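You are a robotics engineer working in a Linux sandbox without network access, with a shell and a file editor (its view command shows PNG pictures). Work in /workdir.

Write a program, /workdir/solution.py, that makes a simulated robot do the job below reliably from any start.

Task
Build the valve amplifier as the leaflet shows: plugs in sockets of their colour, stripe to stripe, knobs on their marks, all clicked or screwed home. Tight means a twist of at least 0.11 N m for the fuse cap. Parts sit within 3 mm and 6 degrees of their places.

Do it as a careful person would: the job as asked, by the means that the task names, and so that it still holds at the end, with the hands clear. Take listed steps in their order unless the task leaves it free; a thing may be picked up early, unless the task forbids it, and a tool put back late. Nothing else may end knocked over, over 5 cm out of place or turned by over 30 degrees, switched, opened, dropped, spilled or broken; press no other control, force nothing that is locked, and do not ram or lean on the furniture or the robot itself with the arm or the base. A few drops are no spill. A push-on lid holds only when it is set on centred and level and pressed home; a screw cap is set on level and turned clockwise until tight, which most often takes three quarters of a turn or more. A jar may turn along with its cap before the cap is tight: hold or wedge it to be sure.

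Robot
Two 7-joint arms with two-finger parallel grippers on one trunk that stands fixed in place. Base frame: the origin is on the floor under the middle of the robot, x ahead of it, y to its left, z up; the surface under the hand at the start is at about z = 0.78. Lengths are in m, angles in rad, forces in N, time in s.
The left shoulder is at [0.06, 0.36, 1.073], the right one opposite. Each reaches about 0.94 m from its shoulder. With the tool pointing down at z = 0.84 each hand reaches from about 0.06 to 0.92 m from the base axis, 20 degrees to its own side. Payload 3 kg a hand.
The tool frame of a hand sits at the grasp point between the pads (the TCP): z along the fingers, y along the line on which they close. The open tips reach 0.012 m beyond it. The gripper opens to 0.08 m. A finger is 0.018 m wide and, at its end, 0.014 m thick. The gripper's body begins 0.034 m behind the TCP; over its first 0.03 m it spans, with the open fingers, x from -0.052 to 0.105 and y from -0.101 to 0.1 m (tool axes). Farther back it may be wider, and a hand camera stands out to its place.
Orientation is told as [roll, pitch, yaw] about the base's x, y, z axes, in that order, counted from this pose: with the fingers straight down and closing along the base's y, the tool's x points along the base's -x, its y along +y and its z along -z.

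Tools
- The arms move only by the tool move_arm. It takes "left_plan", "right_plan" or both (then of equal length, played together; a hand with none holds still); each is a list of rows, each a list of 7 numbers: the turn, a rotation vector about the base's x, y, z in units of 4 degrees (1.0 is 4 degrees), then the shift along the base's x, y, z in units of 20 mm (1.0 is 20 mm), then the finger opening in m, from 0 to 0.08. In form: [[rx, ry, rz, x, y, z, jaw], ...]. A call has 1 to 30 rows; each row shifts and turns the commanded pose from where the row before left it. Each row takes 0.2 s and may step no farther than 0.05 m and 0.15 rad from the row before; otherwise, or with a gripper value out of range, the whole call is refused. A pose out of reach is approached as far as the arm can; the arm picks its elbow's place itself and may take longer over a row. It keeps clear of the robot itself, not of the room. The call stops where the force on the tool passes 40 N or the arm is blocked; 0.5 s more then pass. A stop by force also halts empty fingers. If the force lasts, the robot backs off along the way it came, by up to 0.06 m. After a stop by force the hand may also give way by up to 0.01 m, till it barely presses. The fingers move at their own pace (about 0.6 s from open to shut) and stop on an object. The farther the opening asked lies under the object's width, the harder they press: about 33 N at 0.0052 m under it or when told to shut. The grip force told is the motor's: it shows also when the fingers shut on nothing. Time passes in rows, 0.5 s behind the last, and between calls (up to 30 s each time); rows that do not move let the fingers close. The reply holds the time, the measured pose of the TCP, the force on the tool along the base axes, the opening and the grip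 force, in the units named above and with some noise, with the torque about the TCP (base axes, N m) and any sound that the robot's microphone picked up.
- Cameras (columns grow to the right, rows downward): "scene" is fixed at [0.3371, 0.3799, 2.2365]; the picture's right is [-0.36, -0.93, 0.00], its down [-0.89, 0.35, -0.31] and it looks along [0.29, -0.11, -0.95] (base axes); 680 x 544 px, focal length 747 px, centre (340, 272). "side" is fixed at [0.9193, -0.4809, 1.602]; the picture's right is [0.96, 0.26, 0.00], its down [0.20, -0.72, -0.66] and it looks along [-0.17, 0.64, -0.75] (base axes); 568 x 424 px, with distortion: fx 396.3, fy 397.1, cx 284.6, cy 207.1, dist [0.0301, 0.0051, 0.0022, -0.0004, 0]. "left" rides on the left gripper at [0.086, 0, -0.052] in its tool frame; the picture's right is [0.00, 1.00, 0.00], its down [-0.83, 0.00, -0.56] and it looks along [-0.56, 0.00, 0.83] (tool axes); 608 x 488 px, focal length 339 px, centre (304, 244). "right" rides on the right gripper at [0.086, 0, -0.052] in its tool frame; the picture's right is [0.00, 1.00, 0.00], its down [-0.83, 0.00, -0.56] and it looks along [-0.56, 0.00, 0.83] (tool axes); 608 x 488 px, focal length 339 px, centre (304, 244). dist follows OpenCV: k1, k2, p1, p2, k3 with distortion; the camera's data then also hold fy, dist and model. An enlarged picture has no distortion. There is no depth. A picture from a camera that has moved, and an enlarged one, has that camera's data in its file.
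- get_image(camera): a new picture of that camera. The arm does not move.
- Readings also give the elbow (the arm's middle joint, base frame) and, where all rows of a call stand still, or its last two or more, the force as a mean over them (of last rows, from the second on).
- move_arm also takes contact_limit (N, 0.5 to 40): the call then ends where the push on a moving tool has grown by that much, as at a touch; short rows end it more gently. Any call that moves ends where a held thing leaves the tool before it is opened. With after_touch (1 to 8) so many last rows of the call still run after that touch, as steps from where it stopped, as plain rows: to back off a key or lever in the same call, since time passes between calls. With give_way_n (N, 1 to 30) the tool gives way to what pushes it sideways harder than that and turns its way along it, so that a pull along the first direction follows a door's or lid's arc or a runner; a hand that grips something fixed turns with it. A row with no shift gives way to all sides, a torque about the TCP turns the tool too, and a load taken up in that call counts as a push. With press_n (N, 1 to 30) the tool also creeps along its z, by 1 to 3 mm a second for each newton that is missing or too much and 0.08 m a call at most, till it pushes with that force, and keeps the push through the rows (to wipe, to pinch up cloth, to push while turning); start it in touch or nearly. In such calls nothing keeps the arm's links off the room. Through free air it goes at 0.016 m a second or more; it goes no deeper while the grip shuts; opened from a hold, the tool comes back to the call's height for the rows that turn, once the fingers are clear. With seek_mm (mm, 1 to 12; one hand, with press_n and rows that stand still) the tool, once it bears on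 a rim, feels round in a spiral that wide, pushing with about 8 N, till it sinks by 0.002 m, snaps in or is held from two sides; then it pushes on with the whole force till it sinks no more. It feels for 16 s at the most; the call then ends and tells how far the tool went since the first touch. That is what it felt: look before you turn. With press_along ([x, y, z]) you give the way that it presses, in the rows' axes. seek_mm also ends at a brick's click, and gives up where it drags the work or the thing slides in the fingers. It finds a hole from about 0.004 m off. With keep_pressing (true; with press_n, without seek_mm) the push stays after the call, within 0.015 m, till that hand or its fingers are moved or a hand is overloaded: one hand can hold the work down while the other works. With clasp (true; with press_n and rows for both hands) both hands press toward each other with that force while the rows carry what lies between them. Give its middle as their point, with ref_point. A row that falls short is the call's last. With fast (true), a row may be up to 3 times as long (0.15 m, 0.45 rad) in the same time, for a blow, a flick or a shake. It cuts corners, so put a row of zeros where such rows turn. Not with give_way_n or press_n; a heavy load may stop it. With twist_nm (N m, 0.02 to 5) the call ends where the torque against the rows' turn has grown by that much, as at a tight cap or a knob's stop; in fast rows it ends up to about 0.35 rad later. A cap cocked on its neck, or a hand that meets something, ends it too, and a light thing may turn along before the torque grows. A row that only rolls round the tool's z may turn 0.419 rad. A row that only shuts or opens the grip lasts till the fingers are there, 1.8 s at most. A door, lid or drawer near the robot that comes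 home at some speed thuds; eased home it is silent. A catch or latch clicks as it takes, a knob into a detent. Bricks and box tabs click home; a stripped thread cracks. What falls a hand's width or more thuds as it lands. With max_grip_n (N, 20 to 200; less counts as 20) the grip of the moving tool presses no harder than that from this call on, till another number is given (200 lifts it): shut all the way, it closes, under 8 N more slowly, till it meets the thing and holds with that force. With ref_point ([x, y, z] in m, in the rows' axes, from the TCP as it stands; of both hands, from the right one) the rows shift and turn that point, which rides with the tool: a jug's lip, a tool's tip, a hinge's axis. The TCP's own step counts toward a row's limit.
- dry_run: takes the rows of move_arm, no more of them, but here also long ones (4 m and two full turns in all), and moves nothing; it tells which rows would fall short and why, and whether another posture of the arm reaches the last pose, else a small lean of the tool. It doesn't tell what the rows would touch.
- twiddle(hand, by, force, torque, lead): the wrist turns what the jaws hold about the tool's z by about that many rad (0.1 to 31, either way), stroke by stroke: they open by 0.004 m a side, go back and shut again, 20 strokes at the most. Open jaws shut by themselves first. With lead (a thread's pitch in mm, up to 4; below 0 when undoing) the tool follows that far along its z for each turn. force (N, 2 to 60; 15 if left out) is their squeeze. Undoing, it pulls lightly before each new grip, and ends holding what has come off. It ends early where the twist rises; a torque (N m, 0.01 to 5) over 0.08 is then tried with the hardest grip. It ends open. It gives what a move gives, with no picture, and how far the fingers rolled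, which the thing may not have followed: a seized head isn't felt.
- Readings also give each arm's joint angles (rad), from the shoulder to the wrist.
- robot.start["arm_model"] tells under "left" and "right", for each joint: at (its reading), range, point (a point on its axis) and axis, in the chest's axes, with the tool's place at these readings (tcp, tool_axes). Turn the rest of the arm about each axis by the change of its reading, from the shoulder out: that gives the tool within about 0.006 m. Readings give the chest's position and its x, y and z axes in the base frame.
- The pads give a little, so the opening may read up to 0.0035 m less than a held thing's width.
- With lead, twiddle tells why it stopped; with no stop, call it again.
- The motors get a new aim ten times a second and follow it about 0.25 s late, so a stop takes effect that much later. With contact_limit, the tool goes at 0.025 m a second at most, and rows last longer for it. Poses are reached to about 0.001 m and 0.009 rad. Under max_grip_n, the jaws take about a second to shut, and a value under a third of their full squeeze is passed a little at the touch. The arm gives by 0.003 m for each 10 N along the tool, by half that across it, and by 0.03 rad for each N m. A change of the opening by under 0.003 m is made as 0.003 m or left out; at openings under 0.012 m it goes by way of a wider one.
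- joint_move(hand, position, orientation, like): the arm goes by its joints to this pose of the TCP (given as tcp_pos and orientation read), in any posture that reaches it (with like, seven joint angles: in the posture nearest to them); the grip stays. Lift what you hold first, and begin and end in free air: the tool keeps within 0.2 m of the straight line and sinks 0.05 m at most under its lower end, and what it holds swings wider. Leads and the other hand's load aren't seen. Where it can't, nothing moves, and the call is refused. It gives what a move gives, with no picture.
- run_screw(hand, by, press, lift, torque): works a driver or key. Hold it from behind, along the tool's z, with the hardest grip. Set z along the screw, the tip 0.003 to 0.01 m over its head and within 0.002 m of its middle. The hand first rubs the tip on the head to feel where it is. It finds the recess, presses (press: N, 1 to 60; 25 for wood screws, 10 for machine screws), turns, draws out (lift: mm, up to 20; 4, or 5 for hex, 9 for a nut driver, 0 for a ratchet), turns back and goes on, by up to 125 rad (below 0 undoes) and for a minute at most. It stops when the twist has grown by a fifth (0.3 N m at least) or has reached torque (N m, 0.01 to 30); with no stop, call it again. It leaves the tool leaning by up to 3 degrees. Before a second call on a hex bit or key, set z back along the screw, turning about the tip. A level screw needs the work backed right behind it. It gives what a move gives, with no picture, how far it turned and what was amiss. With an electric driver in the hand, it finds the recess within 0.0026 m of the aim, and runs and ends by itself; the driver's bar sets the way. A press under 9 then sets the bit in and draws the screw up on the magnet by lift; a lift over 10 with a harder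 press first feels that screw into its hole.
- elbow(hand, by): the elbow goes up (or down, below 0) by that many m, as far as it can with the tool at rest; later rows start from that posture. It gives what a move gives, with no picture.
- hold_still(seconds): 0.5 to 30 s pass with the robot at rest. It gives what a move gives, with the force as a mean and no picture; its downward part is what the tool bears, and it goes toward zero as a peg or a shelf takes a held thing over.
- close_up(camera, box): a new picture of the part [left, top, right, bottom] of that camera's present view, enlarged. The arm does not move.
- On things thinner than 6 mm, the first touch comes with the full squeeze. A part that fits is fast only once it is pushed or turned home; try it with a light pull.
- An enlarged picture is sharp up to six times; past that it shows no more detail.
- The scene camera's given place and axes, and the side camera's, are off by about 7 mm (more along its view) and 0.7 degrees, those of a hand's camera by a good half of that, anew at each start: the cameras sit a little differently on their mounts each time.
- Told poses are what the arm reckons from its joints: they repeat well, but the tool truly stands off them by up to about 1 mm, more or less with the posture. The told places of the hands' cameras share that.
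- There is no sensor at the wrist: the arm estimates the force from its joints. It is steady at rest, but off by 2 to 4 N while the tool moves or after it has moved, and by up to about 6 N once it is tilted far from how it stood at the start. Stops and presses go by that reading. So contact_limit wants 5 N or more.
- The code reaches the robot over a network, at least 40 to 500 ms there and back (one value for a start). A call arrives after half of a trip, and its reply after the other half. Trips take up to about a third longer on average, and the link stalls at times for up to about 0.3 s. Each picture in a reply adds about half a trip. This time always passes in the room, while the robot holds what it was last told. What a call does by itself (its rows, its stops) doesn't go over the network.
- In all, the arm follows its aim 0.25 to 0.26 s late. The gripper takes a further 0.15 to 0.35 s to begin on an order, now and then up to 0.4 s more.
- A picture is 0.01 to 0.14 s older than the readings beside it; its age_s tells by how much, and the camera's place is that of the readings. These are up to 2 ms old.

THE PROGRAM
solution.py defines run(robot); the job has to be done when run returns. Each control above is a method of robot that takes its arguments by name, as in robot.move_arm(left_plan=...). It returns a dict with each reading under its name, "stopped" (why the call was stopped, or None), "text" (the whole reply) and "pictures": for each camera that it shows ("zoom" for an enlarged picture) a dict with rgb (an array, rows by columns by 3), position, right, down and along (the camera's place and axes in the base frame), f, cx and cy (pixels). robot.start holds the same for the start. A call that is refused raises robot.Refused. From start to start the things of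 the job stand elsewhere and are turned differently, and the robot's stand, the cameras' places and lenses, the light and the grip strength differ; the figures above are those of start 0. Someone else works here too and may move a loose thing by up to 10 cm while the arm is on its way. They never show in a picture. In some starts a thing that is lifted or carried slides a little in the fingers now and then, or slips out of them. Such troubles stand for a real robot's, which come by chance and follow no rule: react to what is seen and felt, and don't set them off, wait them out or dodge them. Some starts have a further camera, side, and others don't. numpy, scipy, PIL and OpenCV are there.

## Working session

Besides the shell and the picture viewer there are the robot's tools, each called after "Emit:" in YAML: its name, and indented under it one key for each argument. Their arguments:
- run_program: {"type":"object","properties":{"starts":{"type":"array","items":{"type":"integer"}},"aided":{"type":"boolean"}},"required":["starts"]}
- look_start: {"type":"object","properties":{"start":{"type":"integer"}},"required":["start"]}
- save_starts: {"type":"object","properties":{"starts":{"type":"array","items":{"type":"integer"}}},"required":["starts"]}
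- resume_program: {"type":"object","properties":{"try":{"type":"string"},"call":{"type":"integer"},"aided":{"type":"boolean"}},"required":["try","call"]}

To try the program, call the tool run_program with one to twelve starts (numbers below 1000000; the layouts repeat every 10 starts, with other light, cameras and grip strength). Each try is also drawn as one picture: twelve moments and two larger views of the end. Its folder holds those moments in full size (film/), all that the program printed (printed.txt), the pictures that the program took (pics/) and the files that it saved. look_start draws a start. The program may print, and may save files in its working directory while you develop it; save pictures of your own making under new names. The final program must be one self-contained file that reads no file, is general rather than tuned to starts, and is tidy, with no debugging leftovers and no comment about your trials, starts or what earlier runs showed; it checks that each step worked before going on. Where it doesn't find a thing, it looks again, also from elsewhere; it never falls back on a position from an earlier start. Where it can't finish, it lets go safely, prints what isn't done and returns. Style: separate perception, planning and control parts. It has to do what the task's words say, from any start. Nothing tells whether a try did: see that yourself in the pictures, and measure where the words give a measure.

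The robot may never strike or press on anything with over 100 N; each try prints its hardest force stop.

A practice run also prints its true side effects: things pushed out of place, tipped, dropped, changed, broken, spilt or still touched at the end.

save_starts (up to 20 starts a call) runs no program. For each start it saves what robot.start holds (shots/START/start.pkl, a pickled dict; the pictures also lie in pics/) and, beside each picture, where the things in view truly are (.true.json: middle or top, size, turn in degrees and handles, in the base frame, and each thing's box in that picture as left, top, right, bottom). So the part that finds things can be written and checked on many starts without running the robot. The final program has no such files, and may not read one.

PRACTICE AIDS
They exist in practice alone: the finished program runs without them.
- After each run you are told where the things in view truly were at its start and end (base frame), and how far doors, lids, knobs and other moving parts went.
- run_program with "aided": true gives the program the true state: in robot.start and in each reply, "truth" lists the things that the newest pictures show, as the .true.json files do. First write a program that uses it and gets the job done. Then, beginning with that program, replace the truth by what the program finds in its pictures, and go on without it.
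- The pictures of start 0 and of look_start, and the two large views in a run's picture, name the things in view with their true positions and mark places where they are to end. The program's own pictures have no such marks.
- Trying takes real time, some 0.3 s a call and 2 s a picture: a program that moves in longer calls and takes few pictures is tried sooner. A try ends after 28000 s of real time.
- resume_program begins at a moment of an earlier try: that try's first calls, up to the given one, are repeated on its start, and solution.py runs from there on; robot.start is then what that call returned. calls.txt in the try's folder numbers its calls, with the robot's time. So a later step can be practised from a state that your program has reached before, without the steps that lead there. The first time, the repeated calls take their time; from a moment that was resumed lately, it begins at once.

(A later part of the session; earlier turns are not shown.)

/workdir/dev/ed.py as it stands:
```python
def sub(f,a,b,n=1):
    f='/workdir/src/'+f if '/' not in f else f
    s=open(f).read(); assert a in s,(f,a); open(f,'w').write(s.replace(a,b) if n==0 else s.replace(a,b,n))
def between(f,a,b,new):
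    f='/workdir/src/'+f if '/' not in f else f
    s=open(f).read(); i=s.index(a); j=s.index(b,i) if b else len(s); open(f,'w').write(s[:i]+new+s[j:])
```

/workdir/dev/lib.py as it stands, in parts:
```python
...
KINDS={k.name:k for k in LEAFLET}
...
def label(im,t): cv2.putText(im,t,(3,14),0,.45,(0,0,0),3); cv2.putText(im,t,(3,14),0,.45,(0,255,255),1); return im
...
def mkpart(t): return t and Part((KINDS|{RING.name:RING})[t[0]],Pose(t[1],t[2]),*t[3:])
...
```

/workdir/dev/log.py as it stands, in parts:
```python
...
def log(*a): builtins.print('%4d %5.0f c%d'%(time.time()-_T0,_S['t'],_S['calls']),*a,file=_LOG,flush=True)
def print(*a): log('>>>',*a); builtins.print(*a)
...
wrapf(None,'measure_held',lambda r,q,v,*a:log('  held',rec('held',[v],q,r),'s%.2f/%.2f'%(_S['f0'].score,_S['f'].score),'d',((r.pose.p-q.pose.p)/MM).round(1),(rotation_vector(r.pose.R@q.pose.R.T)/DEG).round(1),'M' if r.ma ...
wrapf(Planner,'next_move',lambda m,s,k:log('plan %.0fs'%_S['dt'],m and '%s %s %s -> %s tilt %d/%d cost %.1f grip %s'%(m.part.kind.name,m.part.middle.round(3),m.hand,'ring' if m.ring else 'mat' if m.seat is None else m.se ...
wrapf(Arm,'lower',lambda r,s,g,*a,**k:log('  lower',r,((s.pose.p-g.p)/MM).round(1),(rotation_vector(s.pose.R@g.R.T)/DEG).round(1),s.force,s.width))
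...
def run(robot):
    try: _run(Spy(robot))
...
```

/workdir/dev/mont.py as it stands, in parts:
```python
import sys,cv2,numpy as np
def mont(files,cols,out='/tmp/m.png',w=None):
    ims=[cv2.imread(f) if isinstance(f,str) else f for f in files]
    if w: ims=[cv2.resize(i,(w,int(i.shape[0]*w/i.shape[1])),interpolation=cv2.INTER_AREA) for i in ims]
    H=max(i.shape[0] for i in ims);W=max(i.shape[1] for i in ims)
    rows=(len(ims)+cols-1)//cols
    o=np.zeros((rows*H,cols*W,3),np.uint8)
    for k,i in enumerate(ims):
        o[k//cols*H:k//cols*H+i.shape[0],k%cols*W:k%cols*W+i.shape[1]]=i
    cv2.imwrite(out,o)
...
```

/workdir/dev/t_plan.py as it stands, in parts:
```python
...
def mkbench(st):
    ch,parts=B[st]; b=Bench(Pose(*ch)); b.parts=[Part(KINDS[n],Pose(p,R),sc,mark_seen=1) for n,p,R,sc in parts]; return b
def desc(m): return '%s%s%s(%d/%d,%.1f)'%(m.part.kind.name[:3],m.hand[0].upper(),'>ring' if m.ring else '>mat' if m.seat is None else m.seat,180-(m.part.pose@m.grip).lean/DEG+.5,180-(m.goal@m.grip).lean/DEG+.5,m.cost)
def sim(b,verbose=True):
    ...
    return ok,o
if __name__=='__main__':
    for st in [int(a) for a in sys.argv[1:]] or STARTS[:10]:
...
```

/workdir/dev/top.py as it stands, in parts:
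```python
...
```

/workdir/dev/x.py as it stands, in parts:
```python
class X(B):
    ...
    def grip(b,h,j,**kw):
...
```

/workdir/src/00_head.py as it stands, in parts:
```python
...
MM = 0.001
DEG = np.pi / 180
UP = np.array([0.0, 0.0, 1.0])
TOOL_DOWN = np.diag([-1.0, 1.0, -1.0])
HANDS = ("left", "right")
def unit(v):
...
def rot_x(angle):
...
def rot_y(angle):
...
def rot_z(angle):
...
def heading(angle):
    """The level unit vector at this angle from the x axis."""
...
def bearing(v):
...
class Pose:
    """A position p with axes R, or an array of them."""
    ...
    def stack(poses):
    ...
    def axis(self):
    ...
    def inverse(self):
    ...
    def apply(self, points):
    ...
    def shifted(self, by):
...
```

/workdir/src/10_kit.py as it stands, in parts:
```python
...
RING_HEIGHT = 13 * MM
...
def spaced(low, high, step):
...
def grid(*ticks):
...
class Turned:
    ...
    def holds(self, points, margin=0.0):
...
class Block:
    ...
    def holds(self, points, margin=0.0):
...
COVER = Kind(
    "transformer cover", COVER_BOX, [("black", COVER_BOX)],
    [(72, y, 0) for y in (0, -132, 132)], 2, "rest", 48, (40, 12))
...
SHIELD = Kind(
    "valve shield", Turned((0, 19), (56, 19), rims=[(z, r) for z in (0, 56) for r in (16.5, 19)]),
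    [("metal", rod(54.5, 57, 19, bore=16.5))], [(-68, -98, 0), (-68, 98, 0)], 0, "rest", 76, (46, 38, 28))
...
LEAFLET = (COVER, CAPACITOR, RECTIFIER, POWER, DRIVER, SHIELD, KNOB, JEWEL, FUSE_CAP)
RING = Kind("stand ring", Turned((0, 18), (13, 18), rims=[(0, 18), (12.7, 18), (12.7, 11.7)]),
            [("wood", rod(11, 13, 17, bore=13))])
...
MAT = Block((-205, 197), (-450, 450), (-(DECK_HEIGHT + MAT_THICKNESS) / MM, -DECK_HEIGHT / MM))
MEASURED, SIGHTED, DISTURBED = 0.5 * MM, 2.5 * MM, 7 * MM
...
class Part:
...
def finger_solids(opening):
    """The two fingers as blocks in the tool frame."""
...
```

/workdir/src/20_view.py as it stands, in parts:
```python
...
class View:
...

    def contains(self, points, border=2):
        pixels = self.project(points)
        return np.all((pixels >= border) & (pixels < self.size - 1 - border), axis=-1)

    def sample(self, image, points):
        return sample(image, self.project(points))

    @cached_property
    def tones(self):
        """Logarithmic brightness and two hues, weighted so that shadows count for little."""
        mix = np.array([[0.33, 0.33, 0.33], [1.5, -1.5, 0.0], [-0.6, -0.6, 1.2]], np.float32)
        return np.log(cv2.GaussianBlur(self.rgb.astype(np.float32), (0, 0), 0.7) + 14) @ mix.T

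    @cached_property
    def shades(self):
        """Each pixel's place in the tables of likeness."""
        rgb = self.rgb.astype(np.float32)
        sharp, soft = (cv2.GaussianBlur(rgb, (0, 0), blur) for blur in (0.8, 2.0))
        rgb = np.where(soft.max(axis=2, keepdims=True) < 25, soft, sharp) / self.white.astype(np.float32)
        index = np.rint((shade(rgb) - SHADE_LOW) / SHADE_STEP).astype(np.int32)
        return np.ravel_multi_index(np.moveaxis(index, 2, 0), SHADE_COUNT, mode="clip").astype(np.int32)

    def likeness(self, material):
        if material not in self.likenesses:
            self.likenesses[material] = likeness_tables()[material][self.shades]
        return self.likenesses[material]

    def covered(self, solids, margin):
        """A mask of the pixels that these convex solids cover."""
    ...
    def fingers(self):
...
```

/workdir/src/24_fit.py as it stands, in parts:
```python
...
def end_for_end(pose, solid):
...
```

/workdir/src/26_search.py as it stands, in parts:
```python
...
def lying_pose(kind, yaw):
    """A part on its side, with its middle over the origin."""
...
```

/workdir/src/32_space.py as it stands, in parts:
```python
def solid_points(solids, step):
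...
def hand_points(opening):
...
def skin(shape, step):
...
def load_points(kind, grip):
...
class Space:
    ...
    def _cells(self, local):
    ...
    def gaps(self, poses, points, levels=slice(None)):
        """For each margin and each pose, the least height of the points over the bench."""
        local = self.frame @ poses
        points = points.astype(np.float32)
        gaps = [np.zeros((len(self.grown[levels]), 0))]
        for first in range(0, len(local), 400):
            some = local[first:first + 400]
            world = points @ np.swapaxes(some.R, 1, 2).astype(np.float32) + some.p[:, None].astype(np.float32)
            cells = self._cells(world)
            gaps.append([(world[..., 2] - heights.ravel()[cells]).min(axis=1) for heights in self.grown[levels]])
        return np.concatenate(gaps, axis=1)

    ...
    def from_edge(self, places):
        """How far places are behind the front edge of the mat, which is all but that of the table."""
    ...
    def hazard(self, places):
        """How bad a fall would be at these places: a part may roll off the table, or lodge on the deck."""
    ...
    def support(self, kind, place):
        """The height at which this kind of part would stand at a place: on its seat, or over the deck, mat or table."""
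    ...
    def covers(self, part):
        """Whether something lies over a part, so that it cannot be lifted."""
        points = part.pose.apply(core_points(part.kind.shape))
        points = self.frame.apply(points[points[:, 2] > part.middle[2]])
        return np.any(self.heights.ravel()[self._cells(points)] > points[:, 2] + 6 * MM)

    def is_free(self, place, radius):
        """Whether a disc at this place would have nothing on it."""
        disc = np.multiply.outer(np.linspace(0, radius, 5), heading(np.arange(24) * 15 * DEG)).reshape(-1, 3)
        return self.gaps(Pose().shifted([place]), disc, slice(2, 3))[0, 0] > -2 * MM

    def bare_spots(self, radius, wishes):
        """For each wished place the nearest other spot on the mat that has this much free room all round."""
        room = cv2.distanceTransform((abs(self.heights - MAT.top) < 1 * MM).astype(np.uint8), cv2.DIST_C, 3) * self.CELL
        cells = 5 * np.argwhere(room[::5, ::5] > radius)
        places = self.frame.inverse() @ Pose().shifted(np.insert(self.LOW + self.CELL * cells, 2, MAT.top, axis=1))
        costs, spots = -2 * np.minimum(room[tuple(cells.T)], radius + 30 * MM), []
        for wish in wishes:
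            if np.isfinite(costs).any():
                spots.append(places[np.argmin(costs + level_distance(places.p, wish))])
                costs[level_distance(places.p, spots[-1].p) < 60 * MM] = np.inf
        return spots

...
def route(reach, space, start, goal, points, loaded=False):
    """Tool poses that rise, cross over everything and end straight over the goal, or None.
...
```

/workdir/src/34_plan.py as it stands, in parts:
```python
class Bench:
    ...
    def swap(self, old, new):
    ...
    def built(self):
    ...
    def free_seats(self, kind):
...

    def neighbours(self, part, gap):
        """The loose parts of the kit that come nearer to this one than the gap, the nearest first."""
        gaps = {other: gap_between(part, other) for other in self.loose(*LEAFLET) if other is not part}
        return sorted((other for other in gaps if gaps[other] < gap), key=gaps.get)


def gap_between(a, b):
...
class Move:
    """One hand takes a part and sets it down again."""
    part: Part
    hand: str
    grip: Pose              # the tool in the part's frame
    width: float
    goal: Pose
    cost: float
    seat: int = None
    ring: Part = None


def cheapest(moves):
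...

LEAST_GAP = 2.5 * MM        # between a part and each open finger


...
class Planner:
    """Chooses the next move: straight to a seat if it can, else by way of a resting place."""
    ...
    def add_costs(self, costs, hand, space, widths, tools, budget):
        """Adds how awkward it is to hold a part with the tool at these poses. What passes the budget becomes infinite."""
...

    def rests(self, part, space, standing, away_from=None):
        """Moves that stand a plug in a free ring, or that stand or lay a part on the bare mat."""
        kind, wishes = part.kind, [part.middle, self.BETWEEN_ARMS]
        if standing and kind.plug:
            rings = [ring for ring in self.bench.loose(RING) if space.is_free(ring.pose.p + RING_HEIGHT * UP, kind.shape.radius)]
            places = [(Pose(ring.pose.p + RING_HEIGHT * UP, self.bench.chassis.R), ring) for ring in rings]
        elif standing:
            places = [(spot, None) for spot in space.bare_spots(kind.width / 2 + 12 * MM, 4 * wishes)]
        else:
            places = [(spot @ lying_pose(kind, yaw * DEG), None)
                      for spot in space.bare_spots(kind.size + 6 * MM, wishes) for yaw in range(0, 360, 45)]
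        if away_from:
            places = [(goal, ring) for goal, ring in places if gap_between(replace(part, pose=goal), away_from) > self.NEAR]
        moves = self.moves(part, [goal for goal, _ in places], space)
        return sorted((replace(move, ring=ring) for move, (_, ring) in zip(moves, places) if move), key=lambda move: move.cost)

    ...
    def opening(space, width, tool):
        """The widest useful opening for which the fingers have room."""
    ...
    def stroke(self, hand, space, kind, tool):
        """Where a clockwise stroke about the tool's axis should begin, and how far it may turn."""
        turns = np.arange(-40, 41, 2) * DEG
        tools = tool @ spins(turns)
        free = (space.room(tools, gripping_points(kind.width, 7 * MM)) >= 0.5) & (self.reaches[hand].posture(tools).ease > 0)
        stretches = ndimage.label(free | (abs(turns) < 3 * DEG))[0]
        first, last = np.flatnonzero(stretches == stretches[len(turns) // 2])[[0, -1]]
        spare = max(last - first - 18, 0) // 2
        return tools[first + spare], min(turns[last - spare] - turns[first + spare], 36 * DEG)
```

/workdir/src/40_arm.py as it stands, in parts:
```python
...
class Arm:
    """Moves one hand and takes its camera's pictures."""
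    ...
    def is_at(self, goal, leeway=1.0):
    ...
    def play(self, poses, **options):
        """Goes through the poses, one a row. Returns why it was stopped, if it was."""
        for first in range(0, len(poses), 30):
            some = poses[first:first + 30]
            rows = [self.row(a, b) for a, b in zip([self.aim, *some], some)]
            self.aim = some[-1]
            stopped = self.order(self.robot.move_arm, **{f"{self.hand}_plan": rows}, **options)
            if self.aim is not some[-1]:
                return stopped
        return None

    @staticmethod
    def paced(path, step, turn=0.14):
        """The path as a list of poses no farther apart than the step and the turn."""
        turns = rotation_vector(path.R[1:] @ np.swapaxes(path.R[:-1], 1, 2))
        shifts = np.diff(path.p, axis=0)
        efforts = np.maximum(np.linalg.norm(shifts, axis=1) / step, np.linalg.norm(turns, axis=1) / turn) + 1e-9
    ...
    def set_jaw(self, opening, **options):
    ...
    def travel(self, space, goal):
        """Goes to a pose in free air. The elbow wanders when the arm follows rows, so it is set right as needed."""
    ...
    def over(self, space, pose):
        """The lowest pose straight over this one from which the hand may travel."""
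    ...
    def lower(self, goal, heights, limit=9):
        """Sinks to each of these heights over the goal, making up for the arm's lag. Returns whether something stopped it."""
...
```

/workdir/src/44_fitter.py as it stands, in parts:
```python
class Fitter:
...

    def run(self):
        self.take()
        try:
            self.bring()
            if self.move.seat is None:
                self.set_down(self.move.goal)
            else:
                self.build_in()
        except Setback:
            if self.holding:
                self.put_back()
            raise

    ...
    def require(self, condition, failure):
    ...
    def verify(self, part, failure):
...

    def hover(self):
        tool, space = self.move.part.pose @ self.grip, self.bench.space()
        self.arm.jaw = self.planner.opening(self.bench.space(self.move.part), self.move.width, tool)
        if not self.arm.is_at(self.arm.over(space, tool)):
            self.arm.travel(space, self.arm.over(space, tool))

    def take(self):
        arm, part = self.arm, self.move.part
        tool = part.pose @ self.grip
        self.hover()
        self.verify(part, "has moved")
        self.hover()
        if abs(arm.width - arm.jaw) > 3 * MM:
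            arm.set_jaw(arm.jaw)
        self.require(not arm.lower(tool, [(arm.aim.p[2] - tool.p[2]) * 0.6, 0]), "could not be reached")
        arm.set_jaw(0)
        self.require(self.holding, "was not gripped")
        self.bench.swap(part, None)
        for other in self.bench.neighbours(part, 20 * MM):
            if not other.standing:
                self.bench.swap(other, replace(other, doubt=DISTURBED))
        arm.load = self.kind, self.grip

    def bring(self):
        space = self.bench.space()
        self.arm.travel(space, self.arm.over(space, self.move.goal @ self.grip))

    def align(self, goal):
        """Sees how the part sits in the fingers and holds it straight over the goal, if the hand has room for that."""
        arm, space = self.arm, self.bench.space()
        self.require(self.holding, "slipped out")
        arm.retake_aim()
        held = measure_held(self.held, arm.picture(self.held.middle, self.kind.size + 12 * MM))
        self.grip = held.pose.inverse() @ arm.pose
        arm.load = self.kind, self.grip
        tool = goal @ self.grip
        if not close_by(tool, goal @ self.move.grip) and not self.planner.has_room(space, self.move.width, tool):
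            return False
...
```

```bash
cd /workdir/dev && python - <<'E'
from ed import *
sub('34_plan.py','''    def neighbours(self, part, gap):
        """The loose parts of the kit that come nearer to this one than the gap, the nearest first."""
        gaps = {other: gap_between(part, other) for other in self.loose(*LEAFLET) if other is not part}
''','''    def neighbours(self, part, gap, built=False):
        """The loose parts, and the built ones if asked, that come nearer to this one than the gap, the nearest first."""
        gaps = {other: gap_between(part, other) for other in self.loose(*LEAFLET) + built * self.built() if other is not part}
''')
sub('34_plan.py','''    """One hand takes a part and sets it down again."""''','''    """One hand takes a part and sets it down again or, where the width is nil, pushes it along with shut fingers."""''')
between('34_plan.py','    def rests(self','    @staticmethod\n    def has_room','''    def rests(self, part, space, lean, away_from=None):
        """Moves that stand a plug in a free ring, or set a part on the bare mat: upright, on its side or upside down."""
        kind, wishes = part.kind, [part.middle, self.BETWEEN_ARMS]
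        if lean == ON_SIDE:
            places = [(spot @ lying_pose(kind, yaw * DEG), None)
                      for spot in space.bare_spots(kind.size + 6 * MM, wishes) for yaw in range(0, 360, 45)]
        elif kind.plug:
            rings = [ring for ring in self.bench.loose(RING) if space.is_free(ring.pose.p + RING_HEIGHT * UP, kind.shape.radius)]
            places = [(Pose(ring.pose.p + RING_HEIGHT * UP, self.bench.chassis.R), ring) for ring in rings if lean == UPRIGHT]
        else:
            places = [(spot if lean == UPRIGHT else end_for_end(spot, kind.shape), None)
                      for spot in space.bare_spots(kind.width / 2 + 12 * MM, 4 * wishes)]
        if away_from:
            places = [(goal, ring) for goal, ring in places if gap_between(replace(part, pose=goal), away_from) > self.NEAR]
        moves = self.moves(part, [goal for goal, _ in places], space)
        return sorted((replace(move, ring=ring) for move, (_, ring) in zip(moves, places) if move), key=lambda move: move.cost)

    def detour(self, part, space, lean, onward):
        """The best move to a resting place, counting the cost of going on from there."""
        moves = self.rests(part, space, lean)[:8 if part.standing else 4]
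        options = [(move, onward(replace(part, pose=move.goal))) for move in moves]
        return cheapest(replace(move, cost=move.cost + self.DETOUR + after.cost) for move, after in options if after)

    def advance(self, part, space):
        """The best move that brings a part nearer to its seat, or None."""
        def seating(rested):
            turns = (0, 90, 180, 270) if part.kind.mark and not (part.standing and part.marked) else (0,)
            return first(self.seating(replace(rested, pose=rested.pose @ Pose(R=rot_z(turn * DEG))), space) for turn in turns)

        def righting(rested):
            return cheapest(self.rests(rested, space, ON_SIDE if rested.pose.lean > 120 * DEG else UPRIGHT))

        mark_hidden = part.kind.mark and not part.marked and part.doubt <= MEASURED
        direct = seating(part) if part.standing and not mark_hidden else None
        if direct and direct.cost < 2 * self.DETOUR:
            return replace(direct, part=part)
        move = cheapest([direct, self.detour(part, space, UPRIGHT, seating)])
        for lean in (ON_SIDE, UPSIDE_DOWN):
            if not move and part.pose.lean > lean - 60 * DEG:
                move = self.detour(part, space, lean, righting)
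        if not move:
            move = cheapest(self.rests(part, space, UPRIGHT))
            move = move if move and (move.cost > 4 * self.DETOUR or not part.standing) else None
        return move and replace(move, part=part)

    def push(self, part, space, way):
        """The best move that pushes a part this way, or None."""
        direction = unit(way)
        yaw, tilt, slope, depth, aside = grid(np.arange(0, 360, 15) * DEG, np.arange(-45, 46, 15) * DEG,
                                              np.array([-14, 0, 14]) * DEG, np.array([9, 6, 3]) * MM, np.array([-5, 0, 5]) * MM).T
        axes = rot_z(yaw + self.bench.chassis.yaw) @ rot_x(slope) @ rot_y(tilt) @ TOOL_DOWN
        line = Pose(part.middle, rot_z(bearing(way)))
        body = (line.inverse() @ part.pose).apply(skin(part.kind.shape, 3 * MM))
        tips = Pose(np.zeros((len(axes), 3)), line.R.T @ axes).apply(solid_points(finger_solids(0)[:2], 20 * MM))
        rear = body[abs(body[:, 1]) < 20 * MM, 0].min() - PUSH_GAP
        places = np.column_stack([rear - tips[..., 0].max(axis=1), aside - tips[..., 1].mean(axis=1), -depth - tips[..., 2].min(axis=1)])
        tools = Pose(line.apply(places), axes)
        grips = part.pose.inverse() @ tools
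        moves = []
        for hand in HANDS:
            costs = 60 * (abs(aside) + 9 * MM - depth) + 0.3 * abs(axes[..., 1] @ direction)
            for travelled in spaced(0, way, 10 * MM):
                costs = np.maximum(costs, self.add_costs(np.where(costs < 12, 0.0, np.inf), hand, space, 0.0, tools.shifted(travelled), 12)
                                   + 60 * (abs(aside) + 9 * MM - depth) + 0.3 * abs(axes[..., 1] @ direction))
            moves.append(first(Move(part, hand, grips[k], 0.0, part.pose.shifted(way), costs[k]) for k in np.argsort(costs)
                               if costs[k] < 12 and not part.kind.shape.holds(grips[k].apply(hand_points(0)), 1 * MM).any()))
        return cheapest(moves)

    def dislodge(self, part, space):
        """A push toward the nearest place at which a part could be gripped, or None."""
        lengthwise = part.pose.yaw if abs(part.pose.axis[2]) > 0.87 else bearing(part.pose.axis)
        turns, distances = grid(np.arange(0, 360, 15) * DEG, np.array([25, 45, 75, 110, 160]) * MM).T
        directions = heading(lengthwise + turns)
        ways = distances[:, None] * directions
        rolling_off = abs(np.sin(turns)) * np.maximum(directions @ -self.bench.chassis.R[:, 0], 0) * (not part.standing)
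        costs = (10 * distances + 0.8 * abs(np.sin(2 * turns)) + 2 * space.hazard(part.middle + ways) + 4 * rolling_off
                 + self.whim * self.random.random(len(ways)))
        for k in np.argsort(costs):
            move = space.lets_slide(part, ways[k]) and self.push(part, space, directions[k] * (min(distances[k], 45 * MM) + PUSH_GAP))
            if move and self.advance(replace(part, pose=part.pose.shifted(ways[k])), space):
                return move
        return None

    def clear_away(self, other, part):
        return first(cheapest(self.rests(other, self.bench.space(other), lean, part)) for lean in (UPRIGHT, ON_SIDE))

    def make_way(self, part, plan, undoing):
        """The move that a plan has for a part or, before it, one that clears away a part which thwarts that plan."""
        def move_without(others):
            return plan(part, self.bench.space(part, *others))

        near = blocking = self.bench.neighbours(part, self.NEAR, undoing)
        move = move_without([])
        if move or not near or not move_without(near):
            return move
        for other in sorted(reversed(near), key=lambda other: (other.seat is None, other.kind is SHIELD)):
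            rest = [some for some in blocking if some is not other]
            encloses = other.kind is SHIELD and any(gap_between(other, some) < -20 * MM for some in rest)
            blocking = rest if rest and not encloses and move_without(rest) else blocking
        order = sorted(blocking, key=lambda other: other.kind is not SHIELD) + self.bench.neighbours(part, self.NEAR)
        return first(self.clear_away(other, part) for other in order)

    def next_move(self, kind):
        """A move for a part of this kind, or for one that is in the way; None if there is none."""
        parts = self.bench.loose(kind)
        plain = (cheapest(self.advance(part, self.bench.space(part)) for part in parts if part.standing == standing)
                 for standing in (True, False))
        roundabout = (self.make_way(part, plan, undoing)
                      for undoing in (False, True) for plan in (self.advance, self.dislodge) for part in parts)
        return first(plain) or first(roundabout)

''')
sub('34_plan.py','''LEAST_GAP = 2.5 * MM        # between a part and each open finger
''','''def first(moves):
    return next(filter(None, moves), None)


UPRIGHT, ON_SIDE, UPSIDE_DOWN = 0.0, np.pi / 2, np.pi
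LEAST_GAP = 2.5 * MM        # between a part and each open finger
PUSH_GAP = 5 * MM           # between a part and the shut fingers before they push it
''')
sub('34_plan.py','''            costs = 60 * (abs(aside) + 9 * MM - depth) + 0.3 * abs(axes[..., 1] @ direction)
            for travelled in spaced(0, way, 10 * MM):
                costs = np.maximum(costs, self.add_costs(np.where(costs < 12, 0.0, np.inf), hand, space, 0.0, tools.shifted(travelled), 12)
                                   + 60 * (abs(aside) + 9 * MM - depth) + 0.3 * abs(axes[..., 1] @ direction))
            moves.append(first(Move(part, hand, grips[k], 0.0, part.pose.shifted(way), costs[k]) for k in np.argsort(costs)
                               if costs[k] < 12 and not part.kind.shape.holds(grips[k].apply(hand_points(0)), 1 * MM).any()))
''','''            costs = 0.25 * (abs(aside) - depth + 9 * MM) / MM + abs(axes[..., 1] @ unit(way))
            for travelled in spaced(0, way, 10 * MM):
                costs = self.add_costs(costs, hand, space, 0.0, tools.shifted(travelled), 30)
            moves.append(first(Move(part, hand, grips[k], 0.0, part.pose.shifted(way), costs[k]) for k in np.argsort(costs)
                               if costs[k] < np.inf and not part.kind.shape.holds(grips[k].apply(hand_points(0)), 1 * MM).any()))
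''')
sub('34_plan.py','''        direction = unit(way)
''','')
sub('34_plan.py','''        first, last = np.flatnonzero(stretches == stretches[len(turns) // 2])[[0, -1]]
        spare = max(last - first - 18, 0) // 2
        return tools[first + spare], min(turns[last - spare] - turns[first + spare], 36 * DEG)''','''        begin, end = np.flatnonzero(stretches == stretches[len(turns) // 2])[[0, -1]]
        spare = max(end - begin - 18, 0) // 2
        return tools[begin + spare], min(turns[end - spare] - turns[begin + spare], 36 * DEG)''')
sub('32_space.py','''    def is_free(self, place, radius):''','''    def lets_slide(self, part, way):
        """Whether a part could slide this way, giving way a little to what it brushes, and stay on what it rests on."""
        kind, end = part.kind, part.middle + way
        spine = kind.middle + (skin(kind.shape, 4 * MM) - kind.middle) * [0.65, 0.65, 0.85]
        points = (self.frame @ part.pose.shifted(spaced(0, way, 4 * MM))).apply(spine)
        gaps = (points[..., 2] - self.heights.ravel()[self._cells(points)]).min(axis=1)
        drop = self.support(kind, part.middle) - self.support(kind, end + 10 * MM * unit(way))
        return gaps.min() >= min(gaps[0], 0) and drop < 20 * MM and self.from_edge(end) > min(self.from_edge(part.middle), 50 * MM) - MM

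    def is_free(self, place, radius):''')
sub('32_space.py','''        for first in range(0, len(local), 400):
            some = local[first:first + 400]''','''        for begin in range(0, len(local), 400):
            some = local[begin:begin + 400]''')
sub('40_arm.py','''        for first in range(0, len(poses), 30):
            some = poses[first:first + 30]''','''        for begin in range(0, len(poses), 30):
            some = poses[begin:begin + 30]''')
between('44_fitter.py','    def run(self):','        try:\n            self.bring()','''    def run(self):
        self.reach_down()
        if self.move.width:
            self.take()
            self.carry()
        else:
            self.push_along()

    def carry(self):
''')
between('44_fitter.py','    def hover(self):','    def bring(self):','''    def hover(self):
        tool, space = self.move.part.pose @ self.grip, self.bench.space()
        self.arm.jaw = self.move.width and self.planner.opening(self.bench.space(self.move.part), self.move.width, tool)
        if not self.arm.is_at(self.arm.over(space, tool)):
            self.arm.travel(space, self.arm.over(space, tool))

    def reach_down(self):
        arm, tool = self.arm, self.move.part.pose @ self.grip
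        self.hover()
        self.verify(self.move.part, "has moved")
        self.hover()
        if abs(arm.width - arm.jaw) > 3 * MM:
            arm.set_jaw(arm.jaw)
        self.require(not arm.lower(tool, [(arm.aim.p[2] - tool.p[2]) * 0.6, 0]), "could not be reached")

    def unsettle(self, part, gap):
        """Notes that what lies near a part may have rolled."""
        for other in self.bench.neighbours(part, gap):
            if not other.standing:
                self.bench.swap(other, replace(other, doubt=DISTURBED))

    def push_along(self):
        arm, part, way = self.arm, self.move.part, self.move.goal.p - self.move.part.pose.p
        jammed = arm.line(arm.aim.shifted(way), 2 * MM, contact_limit=10)
        arm.line(arm.aim.shifted(-PUSH_GAP * unit(way)), 3 * MM)
        self.unsettle(self.bench.swap(part, replace(self.held, doubt=DISTURBED)), 40 * MM)
        arm.line(arm.over(self.bench.space(), arm.aim), 8 * MM)
        self.require(not jammed, "jammed when it was pushed")

    def take(self):
        self.arm.set_jaw(0)
        self.require(self.holding, "was not gripped")
        self.bench.swap(self.move.part, None)
        self.unsettle(self.move.part, 20 * MM)
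        self.arm.load = self.kind, self.grip

''')
sub('/workdir/dev/t_plan.py',"'>ring' if m.ring","'>PUSH' if not m.width else '>UNDO' if m.part.seat is not None else '>ring' if m.ring")
sub('/workdir/dev/log.py',"'ring' if m.ring","'PUSH %s'%((m.goal.p-m.part.pose.p)/MM).round() if not m.width else 'UNDO' if m.part.seat is not None else 'ring' if m.ring")
E
cat > t_drop.py <<'E'
from top import *
def pk(q): return (q.kind.name,q.pose.p,q.pose.R,q.score,q.doubt,q.seat,q.mark_seen)
def states(st):
    f='/tmp/states%d.pkl'%st
    if os.path.exists(f): return pickle.load(open(f,'rb'))
    b=mkbench(st); P=Planner(b,reaches); out=[]
    for kind in LEAFLET:
        while b.free_seats(kind):
            m=P.next_move(kind)
            if not m: print('FAIL',st,kind.name); break
            pts=np.concatenate([hand_points(m.width)[::3],load_points(m.part.kind,m.grip)])
            if m.width:
                path=route(reaches[m.hand],b.space(m.part),m.part.pose@m.grip,m.goal@m.grip,pts,True)
                rows=Pose.stack(Arm.paced(path,40*MM))@m.grip.inverse()
                out.append(([pk(q) for q in b.parts if q is not m.part],m.part.kind.name,rows.p,rows.R))
            b.swap(m.part,replace(m.part,pose=m.goal,seat=m.seat))
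    pickle.dump(out,open(f,'wb')); return out
def settle(sp,kind,xy,yaw,rnd):
    pts=skin(kind.shape,3*MM)-kind.middle
    long=kind.plug or kind is SHIELD
    lean0=np.pi/2 if kind.plug else rnd.choice([0,np.pi/2,np.pi],p=[.45,.4,.15])
    def rest(x):
        leans=lean0+(np.arange(-40,41,2)*DEG if long and lean0==np.pi/2 else np.zeros(1))
        P=Pose(np.tile([x[0],x[1],0.],(len(leans),1)),rot_z(x[2])@rot_y(leans)); W=P.apply(pts)
        z=(sp.heights.ravel()[sp._cells(W)]-W[...,2]).max(axis=1); k=z.argmin(); return z[k],Pose([x[0],x[1],z[k]],P.R[k])
    def descend(x):
        z,_=rest(x)
        for i in range(260):
            y=x+rnd.normal(size=3)*[.002,.002,.05]*rnd.choice([1,2,5]); w,_=rest(y)
            if w<z-2e-4: x,z=y,w
        return x
    x=descend(np.array([*xy,yaw]))
    if lean0==np.pi/2 and kind is not COVER:
        d=heading(x[2]+rnd.choice([-1,1])*np.pi/2)*.002; z,_=rest(x)
        for i in range(int(rnd.exponential(20))):
            if rest(x+d)[0]>z+5e-4: break
            x=x+d; z,_=rest(x)
        x=descend(x)
    z,P=rest(x); return z,sp.frame.inverse()@P@Pose(-kind.middle)
def case(seed):
    rnd=np.random.default_rng(seed); st=seed%10; S=states(st)
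    while True:
        parts,name,p,R=S[rnd.integers(len(S))]; kind=KINDS[name]; b=mkbench(st); b.parts=[mkpart(t) for t in parts]; sp=b.space()
        k=rnd.integers(len(p)); q=sp.frame@Pose(p[k],R[k]); yaw=bearing(q.axis)+rnd.normal()*.4 if q.lean>.5 else rnd.uniform(0,7)
        z,pose=settle(sp,kind,q.apply(kind.middle)[:2]+rnd.normal(size=2)*.02,yaw,rnd)
        part=Part(kind,pose,.6,mark_seen=1)
        if z<.033 and sp.from_edge(part.middle)>-.01: b.swap(None,part); return b,part
def solve(b,part):
    P=Planner(b,reaches); o=[]; kind=part.kind
    loose=b.loose; b.loose=lambda *k:[part] if k==(kind,) else loose(*k)
    for i in range(14):
        m=P.next_move(kind)
        if not m: return False,o
        o.append(desc(m)); new=b.swap(m.part,replace(m.part,pose=m.goal if m.width else m.goal.shifted(-PUSH_GAP*unit(m.goal.p-m.part.pose.p)),seat=m.seat))
        if m.part is part:
            part=new
            if m.width and part.standing: return True,o
    return False,o+['LOOP']
if __name__=='__main__':
    for seed in eval(sys.argv[1]):
        b,part=case(seed); t=time.time(); l=b.chassis.inverse()@part.pose; ok,o=solve(b,part)
        print(seed,'ok' if ok else 'FAIL',part.kind.name[:9],(l.apply(part.kind.middle)/MM).round(),'lean %d az %d'%(l.lean/DEG,bearing(l.axis)/DEG),'%.0fs'%(time.time()-t),*o,flush=True)
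E
export OMP_NUM_THREADS=1 OPENBLAS_NUM_THREADS=1; (timeout 560 python t_drop.py 'range(0,400,2)' > /tmp/d0.txt 2>&1 &  timeout 560 python t_drop.py 'range(1,400,2)' > /tmp/d1.txt 2>&1; wait); wc -l /tmp/d?.txt; grep -h "FAIL\|PUSH\|UNDO\|Error\|File" /tmp/d?.txt | cut -c1-220
```

```text
  73 /tmp/d0.txt
  40 /tmp/d1.txt
 113 total
10 ok control k [-137.   11.  -34.] lean 89 az 83 9s conR>PUSH(15/15,2.8) conR>mat(20/0,6.0) conR>mat(50/40,4.5)
18 FAIL control k [ -67. -202.  -37.] lean 180 az -66 39s conR>mat(5/5,2.8) conR>mat(0/0,2.8) conR>mat(0/0,2.8) conR>mat(0/0,2.8) conR>mat(0/0,2.8) conR>mat(0/0,2.8) conR>mat(0/0,2.8) conR>mat(0/0,2.8) conR>mat(0/0,2.8) 
26 ok control k [  60. -212.  -34.] lean 89 az 94 13s conR>PUSH(30/30,2.6) conR>mat(0/0,4.6) conR>mat(50/40,4.3)
32 ok control k [ -84. -193.  -34.] lean 89 az -130 5s conR>PUSH(15/15,4.6) conL>mat(50/40,3.7)
52 ok fuse cap [-129.  185.  -33.] lean 89 az -115 3s fusL>PUSH(0/0,4.4) fusL>mat(20/20,6.3) fusL>mat(40/50,3.0)
80 ok pilot jew [ -85. -189.  -36.] lean 89 az 7 12s pilR>PUSH(15/15,7.0) pilL>mat(5/5,4.1) pilR>mat(35/55,4.0)
82 ok driver va [-41.  45.  15.] lean 92 az -55 21s driR>PUSH(45/45,7.3) driR>PUSH(30/30,3.2) driR>mat(21/10,5.4) driL>ring(40/50,1.7)
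96 ok control k [-129.  -75.  -34.] lean 89 az -57 30s conR>PUSH(15/15,6.3) conL>PUSH(15/15,7.5) conL>PUSH(0/0,6.1) conR>mat(35/55,4.5)
122 ok control k [-40. -79.  12.] lean 89 az 57 23s powL>UNDO(0/0,0.0) conL>mat(14/14,6.9) conR>mat(50/40,3.6)
124 ok control k [ -63. -137.   12.] lean 89 az -37 12s conR>PUSH(15/15,9.5) conR>PUSH(45/45,6.9) conR>mat(40/55,4.1)
126 ok driver va [-50. 211. -31.] lean 92 az 29 3s driL>PUSH(0/0,1.7) driL>ring(29/70,4.8)
13 ok control k [-50.  27.   9.] lean 0 az 0 74s conR>UNDO(45/45,2.6) recL>UNDO(0/0,0.0) conL0(5/5,0.5)
15 ok control k [-133.  -79.  -34.] lean 89 az -12 10s conL>PUSH(15/15,4.1) conL>mat(5/5,4.1) conL>mat(25/65,4.3)
19 ok power val [ 36. 196. -31.] lean 89 az 1 11s powL>PUSH(15/15,3.6) powL>PUSH(30/30,4.0) powL>mat(10/14,5.0) powL>ring(30/60,2.5)
35 FAIL rectifier [-24. 202. -26.] lean 84 az -7 38s
39 ok fuse cap [-139.   16.  -33.] lean 89 az -110 5s fusL>PUSH(0/0,4.4) fusL>mat(14/10,5.8) fusL>mat(35/55,2.4)
45 FAIL control k [  -6. -106.   12.] lean 89 az -148 53s powL>UNDO(20/20,0.5) powL>UNDO(20/20,0.3)
55 ok pilot jew [ -82. -125.   10.] lean 89 az -27 5s pilR>PUSH(30/30,8.4) pilL>mat(14/10,7.7) pilL>mat(50/40,4.6)
57 FAIL fuse cap [-50. 129.  10.] lean 0 az 0 18s
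59 ok control k [ -36. -122.    9.] lean 0 az 0 38s powL>UNDO(0/0,0.0) conL>mat(10/10,5.3)
63 ok power val [-34. 205. -31.] lean 89 az 15 19s powL>PUSH(15/15,1.6) powL>PUSH(15/15,5.0) powL>PUSH(15/15,1.6) powL>mat(10/0,3.1) powL>ring(20/70,2.0)
```

```bash
cd /workdir/dev && cat > /tmp/a.py <<'E'
import sys; sys.path.insert(0,'/workdir/dev')
from t_drop import *
ims=[]
for seed in (35,45,57,18):
    b,part=case(seed); P=Planner(b,reaches); ims.append(label(top(b,.75,part.pose.apply(part.kind.shape.hull)),str(seed)))
    if seed==35:
        for sp in (b.space(part),b.space(part,*b.neighbours(part,.09,True))):
          for t in range(0,360,15):
            print(t,[(bool(sp.lets_slide(part,w)),bool(sp.lets_slide(part,w) and P.push(part,sp,unit(w)*(min(d,.045)+.005))),bool(sp.lets_slide(part,w) and P.advance(replace(part,pose=part.pose.shifted(w)),sp))) for d in (.025,.045,.075,.11,.16) for w in [d*heading(bearing(part.pose.axis)+t*DEG)] if sp.lets_slide(part,w)])
    if seed in(45,57):
        n=b.neighbours(part,.09,True); print([(q.kind.name,q.seat) for q in n], P.advance(part,b.space(part,*n)) is not None,[P.clear_away(q,part) is not None for q in n])
    if seed==18:
        sp=b.space(part); m=P.advance(part,sp); q=replace(part,pose=m.goal)
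        for r in P.rests(q,sp,ON_SIDE): print(desc(r),r.goal.p,bearing(r.goal.axis)/DEG,[desc(x) for x in P.rests(replace(q,pose=r.goal),sp,UPRIGHT)[:1]])
cv2.imwrite('/tmp/m.png',np.vstack([np.hstack(ims[i:i+2]) for i in range(0,4,2)]))
E
python /tmp/a.py | grep -v " \[\]$" | cut -c1-400
```

```text
0 [(True, True, False), (True, True, False)]
15 [(True, True, False), (True, True, False), (True, True, False), (True, True, False), (True, True, False)]
30 [(True, False, True)]
45 [(True, False, True)]
165 [(True, False, False)]
180 [(True, True, False), (True, True, False), (True, True, False)]
195 [(True, True, False), (True, True, False)]
0 [(True, True, False), (True, True, False)]
15 [(True, True, False), (True, True, False), (True, True, False), (True, True, False), (True, True, False)]
30 [(True, False, True)]
45 [(True, False, True)]
165 [(True, False, False)]
180 [(True, True, False), (True, True, False), (True, True, False)]
195 [(True, True, False), (True, True, False)]
[('power valve', 0), ('power valve', 1), ('valve shield', 0), ('transformer cover', 1), ('driver valve', 0), ('capacitor can', 0), ('control knob', 1), ('rectifier valve', 0), ('transformer cover', 0)] True [True, True, False, False, False, True, True, True, False]
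[('valve shield', 1), ('driver valve', 1), ('power valve', 3), ('power valve', 2), ('control knob', 2), ('transformer cover', 2)] True [False, False, True, True, True, False]
```

View /tmp/m.png

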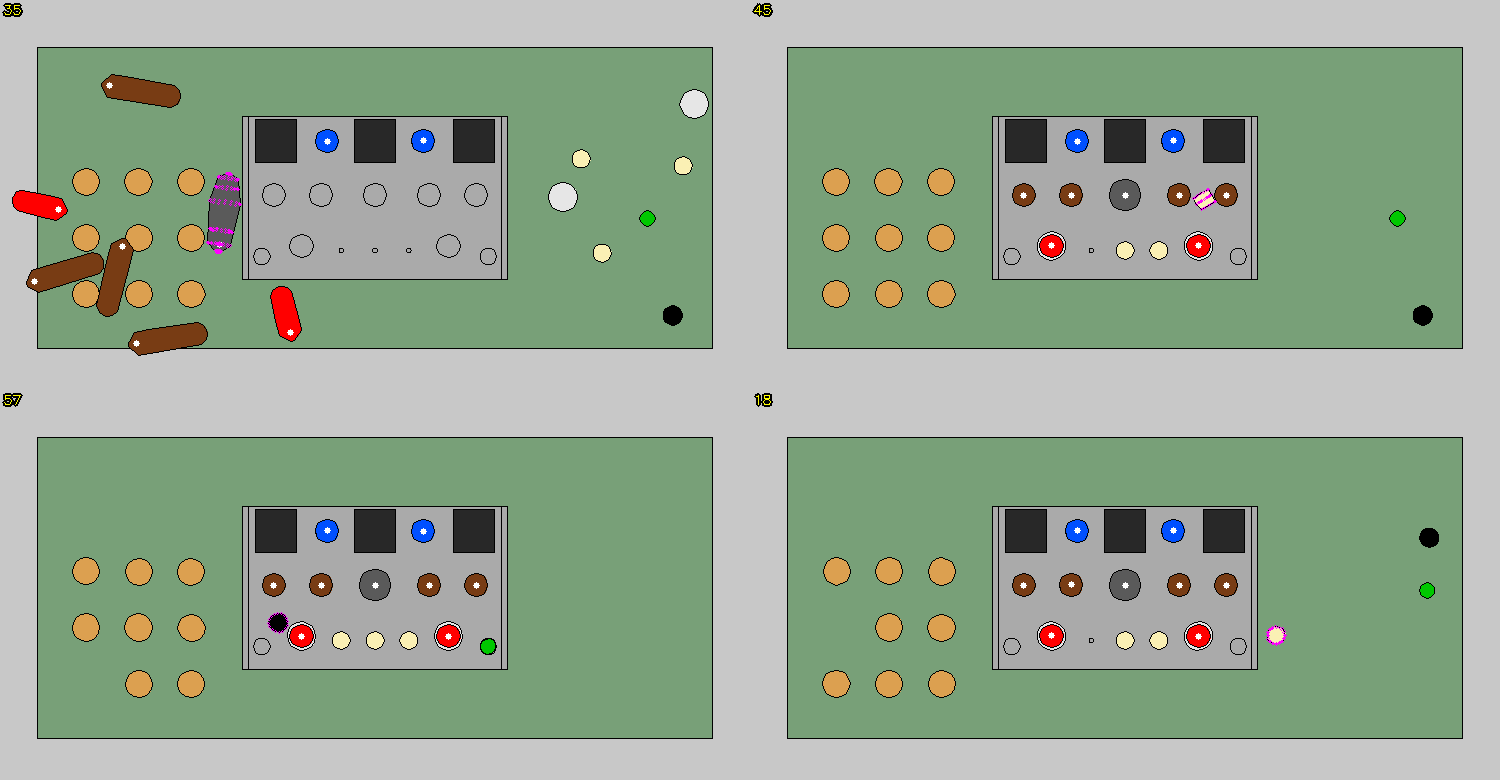

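```bash
cd /workdir/dev && python - <<'E'
from ed import *
sub('32_space.py','''        """Whether something lies over a part, so that it cannot be lifted."""
''','''        """Whether something lies over a part, so that it cannot be lifted. What is inside a hollow one does not count."""
        if part.kind in (COVER, SHIELD):
            return False
''')
between('32_space.py','    def bare_spots','        cells = 5','''    @cached_property
    def bare_room(self):
        """For each cell, how far the mat is bare all round it."""
        return cv2.distanceTransform((abs(self.heights - MAT.top) < 1 * MM).astype(np.uint8), cv2.DIST_C, 3) * self.CELL

    @property
    def roomiest(self):
        cell = np.array(np.unravel_index(self.bare_room.argmax(), self.bare_room.shape))
        return self.frame.inverse().apply([*self.LOW + self.CELL * cell, MAT.top])

    def bare_spots(self, radius, wishes):
        """For each wished place the nearest other spot on the mat that has this much free room all round."""
        room = self.bare_room
''')
sub('34_plan.py','[part.middle, self.BETWEEN_ARMS]','[part.middle, self.BETWEEN_ARMS, space.roomiest]')
sub('34_plan.py','4 * wishes','3 * wishes')
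between('34_plan.py','        moves = self.rests(part, space, lean)[:8','\n    def advance','''        options = (replace(move, cost=move.cost + self.DETOUR + after.cost)
                   for move in self.rests(part, space, lean) if (after := onward(replace(part, pose=move.goal))))
        return cheapest(itertools.islice(options, 8 if part.standing else 4))
''')
sub('34_plan.py','''            return cheapest(self.rests(rested, space, ON_SIDE if rested.pose.lean > 120 * DEG else UPRIGHT))
''','''            if rested.pose.lean > 120 * DEG:
                return self.detour(rested, space, ON_SIDE, righting)
            return cheapest(self.rests(rested, space, UPRIGHT))
''')
sub('34_plan.py','''        turns, distances = grid(np.arange(0, 360, 15) * DEG, np.array([25, 45, 75, 110, 160]) * MM).T
''','''        turns = np.concatenate([np.arange(0, 360, 15) * DEG, np.arange(0, 360, 90) * DEG + self.bench.chassis.yaw - lengthwise])
        turns, distances = grid(turns, np.array([25, 45, 65, 85, 110, 160]) * MM).T
''')
E
export OMP_NUM_THREADS=1 OPENBLAS_NUM_THREADS=1; (python t_drop.py '[35,45]' &  python t_drop.py '[57,18]'; wait) | cut -c1-250
```

```text
57 ok fuse cap [-50. 129.  10.] lean 0 az 0 9s valR>UNDO(20/20,0.9) fusL>mat(65/65,4.9)
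18 ok control k [ -67. -202.  -37.] lean 180 az -66 4s conR>mat(55/35,5.1) conL>mat(35/55,3.2)
35 ok rectifier [-24. 202. -26.] lean 84 az -7 27s recL>PUSH(30/30,4.6) recL>PUSH(0/0,1.7) recR>mat(12/10,5.0) recR>ring(30/60,2.0)
45 ok control k [  -6. -106.   12.] lean 89 az -148 80s valR>UNDO(0/0,0.6) powL>UNDO(20/20,0.5) powL>UNDO(20/20,0.3) conR>PUSH(20/20,7.3) conR>mat(27/25,5.9) conR>mat(35/55,2.8)
```

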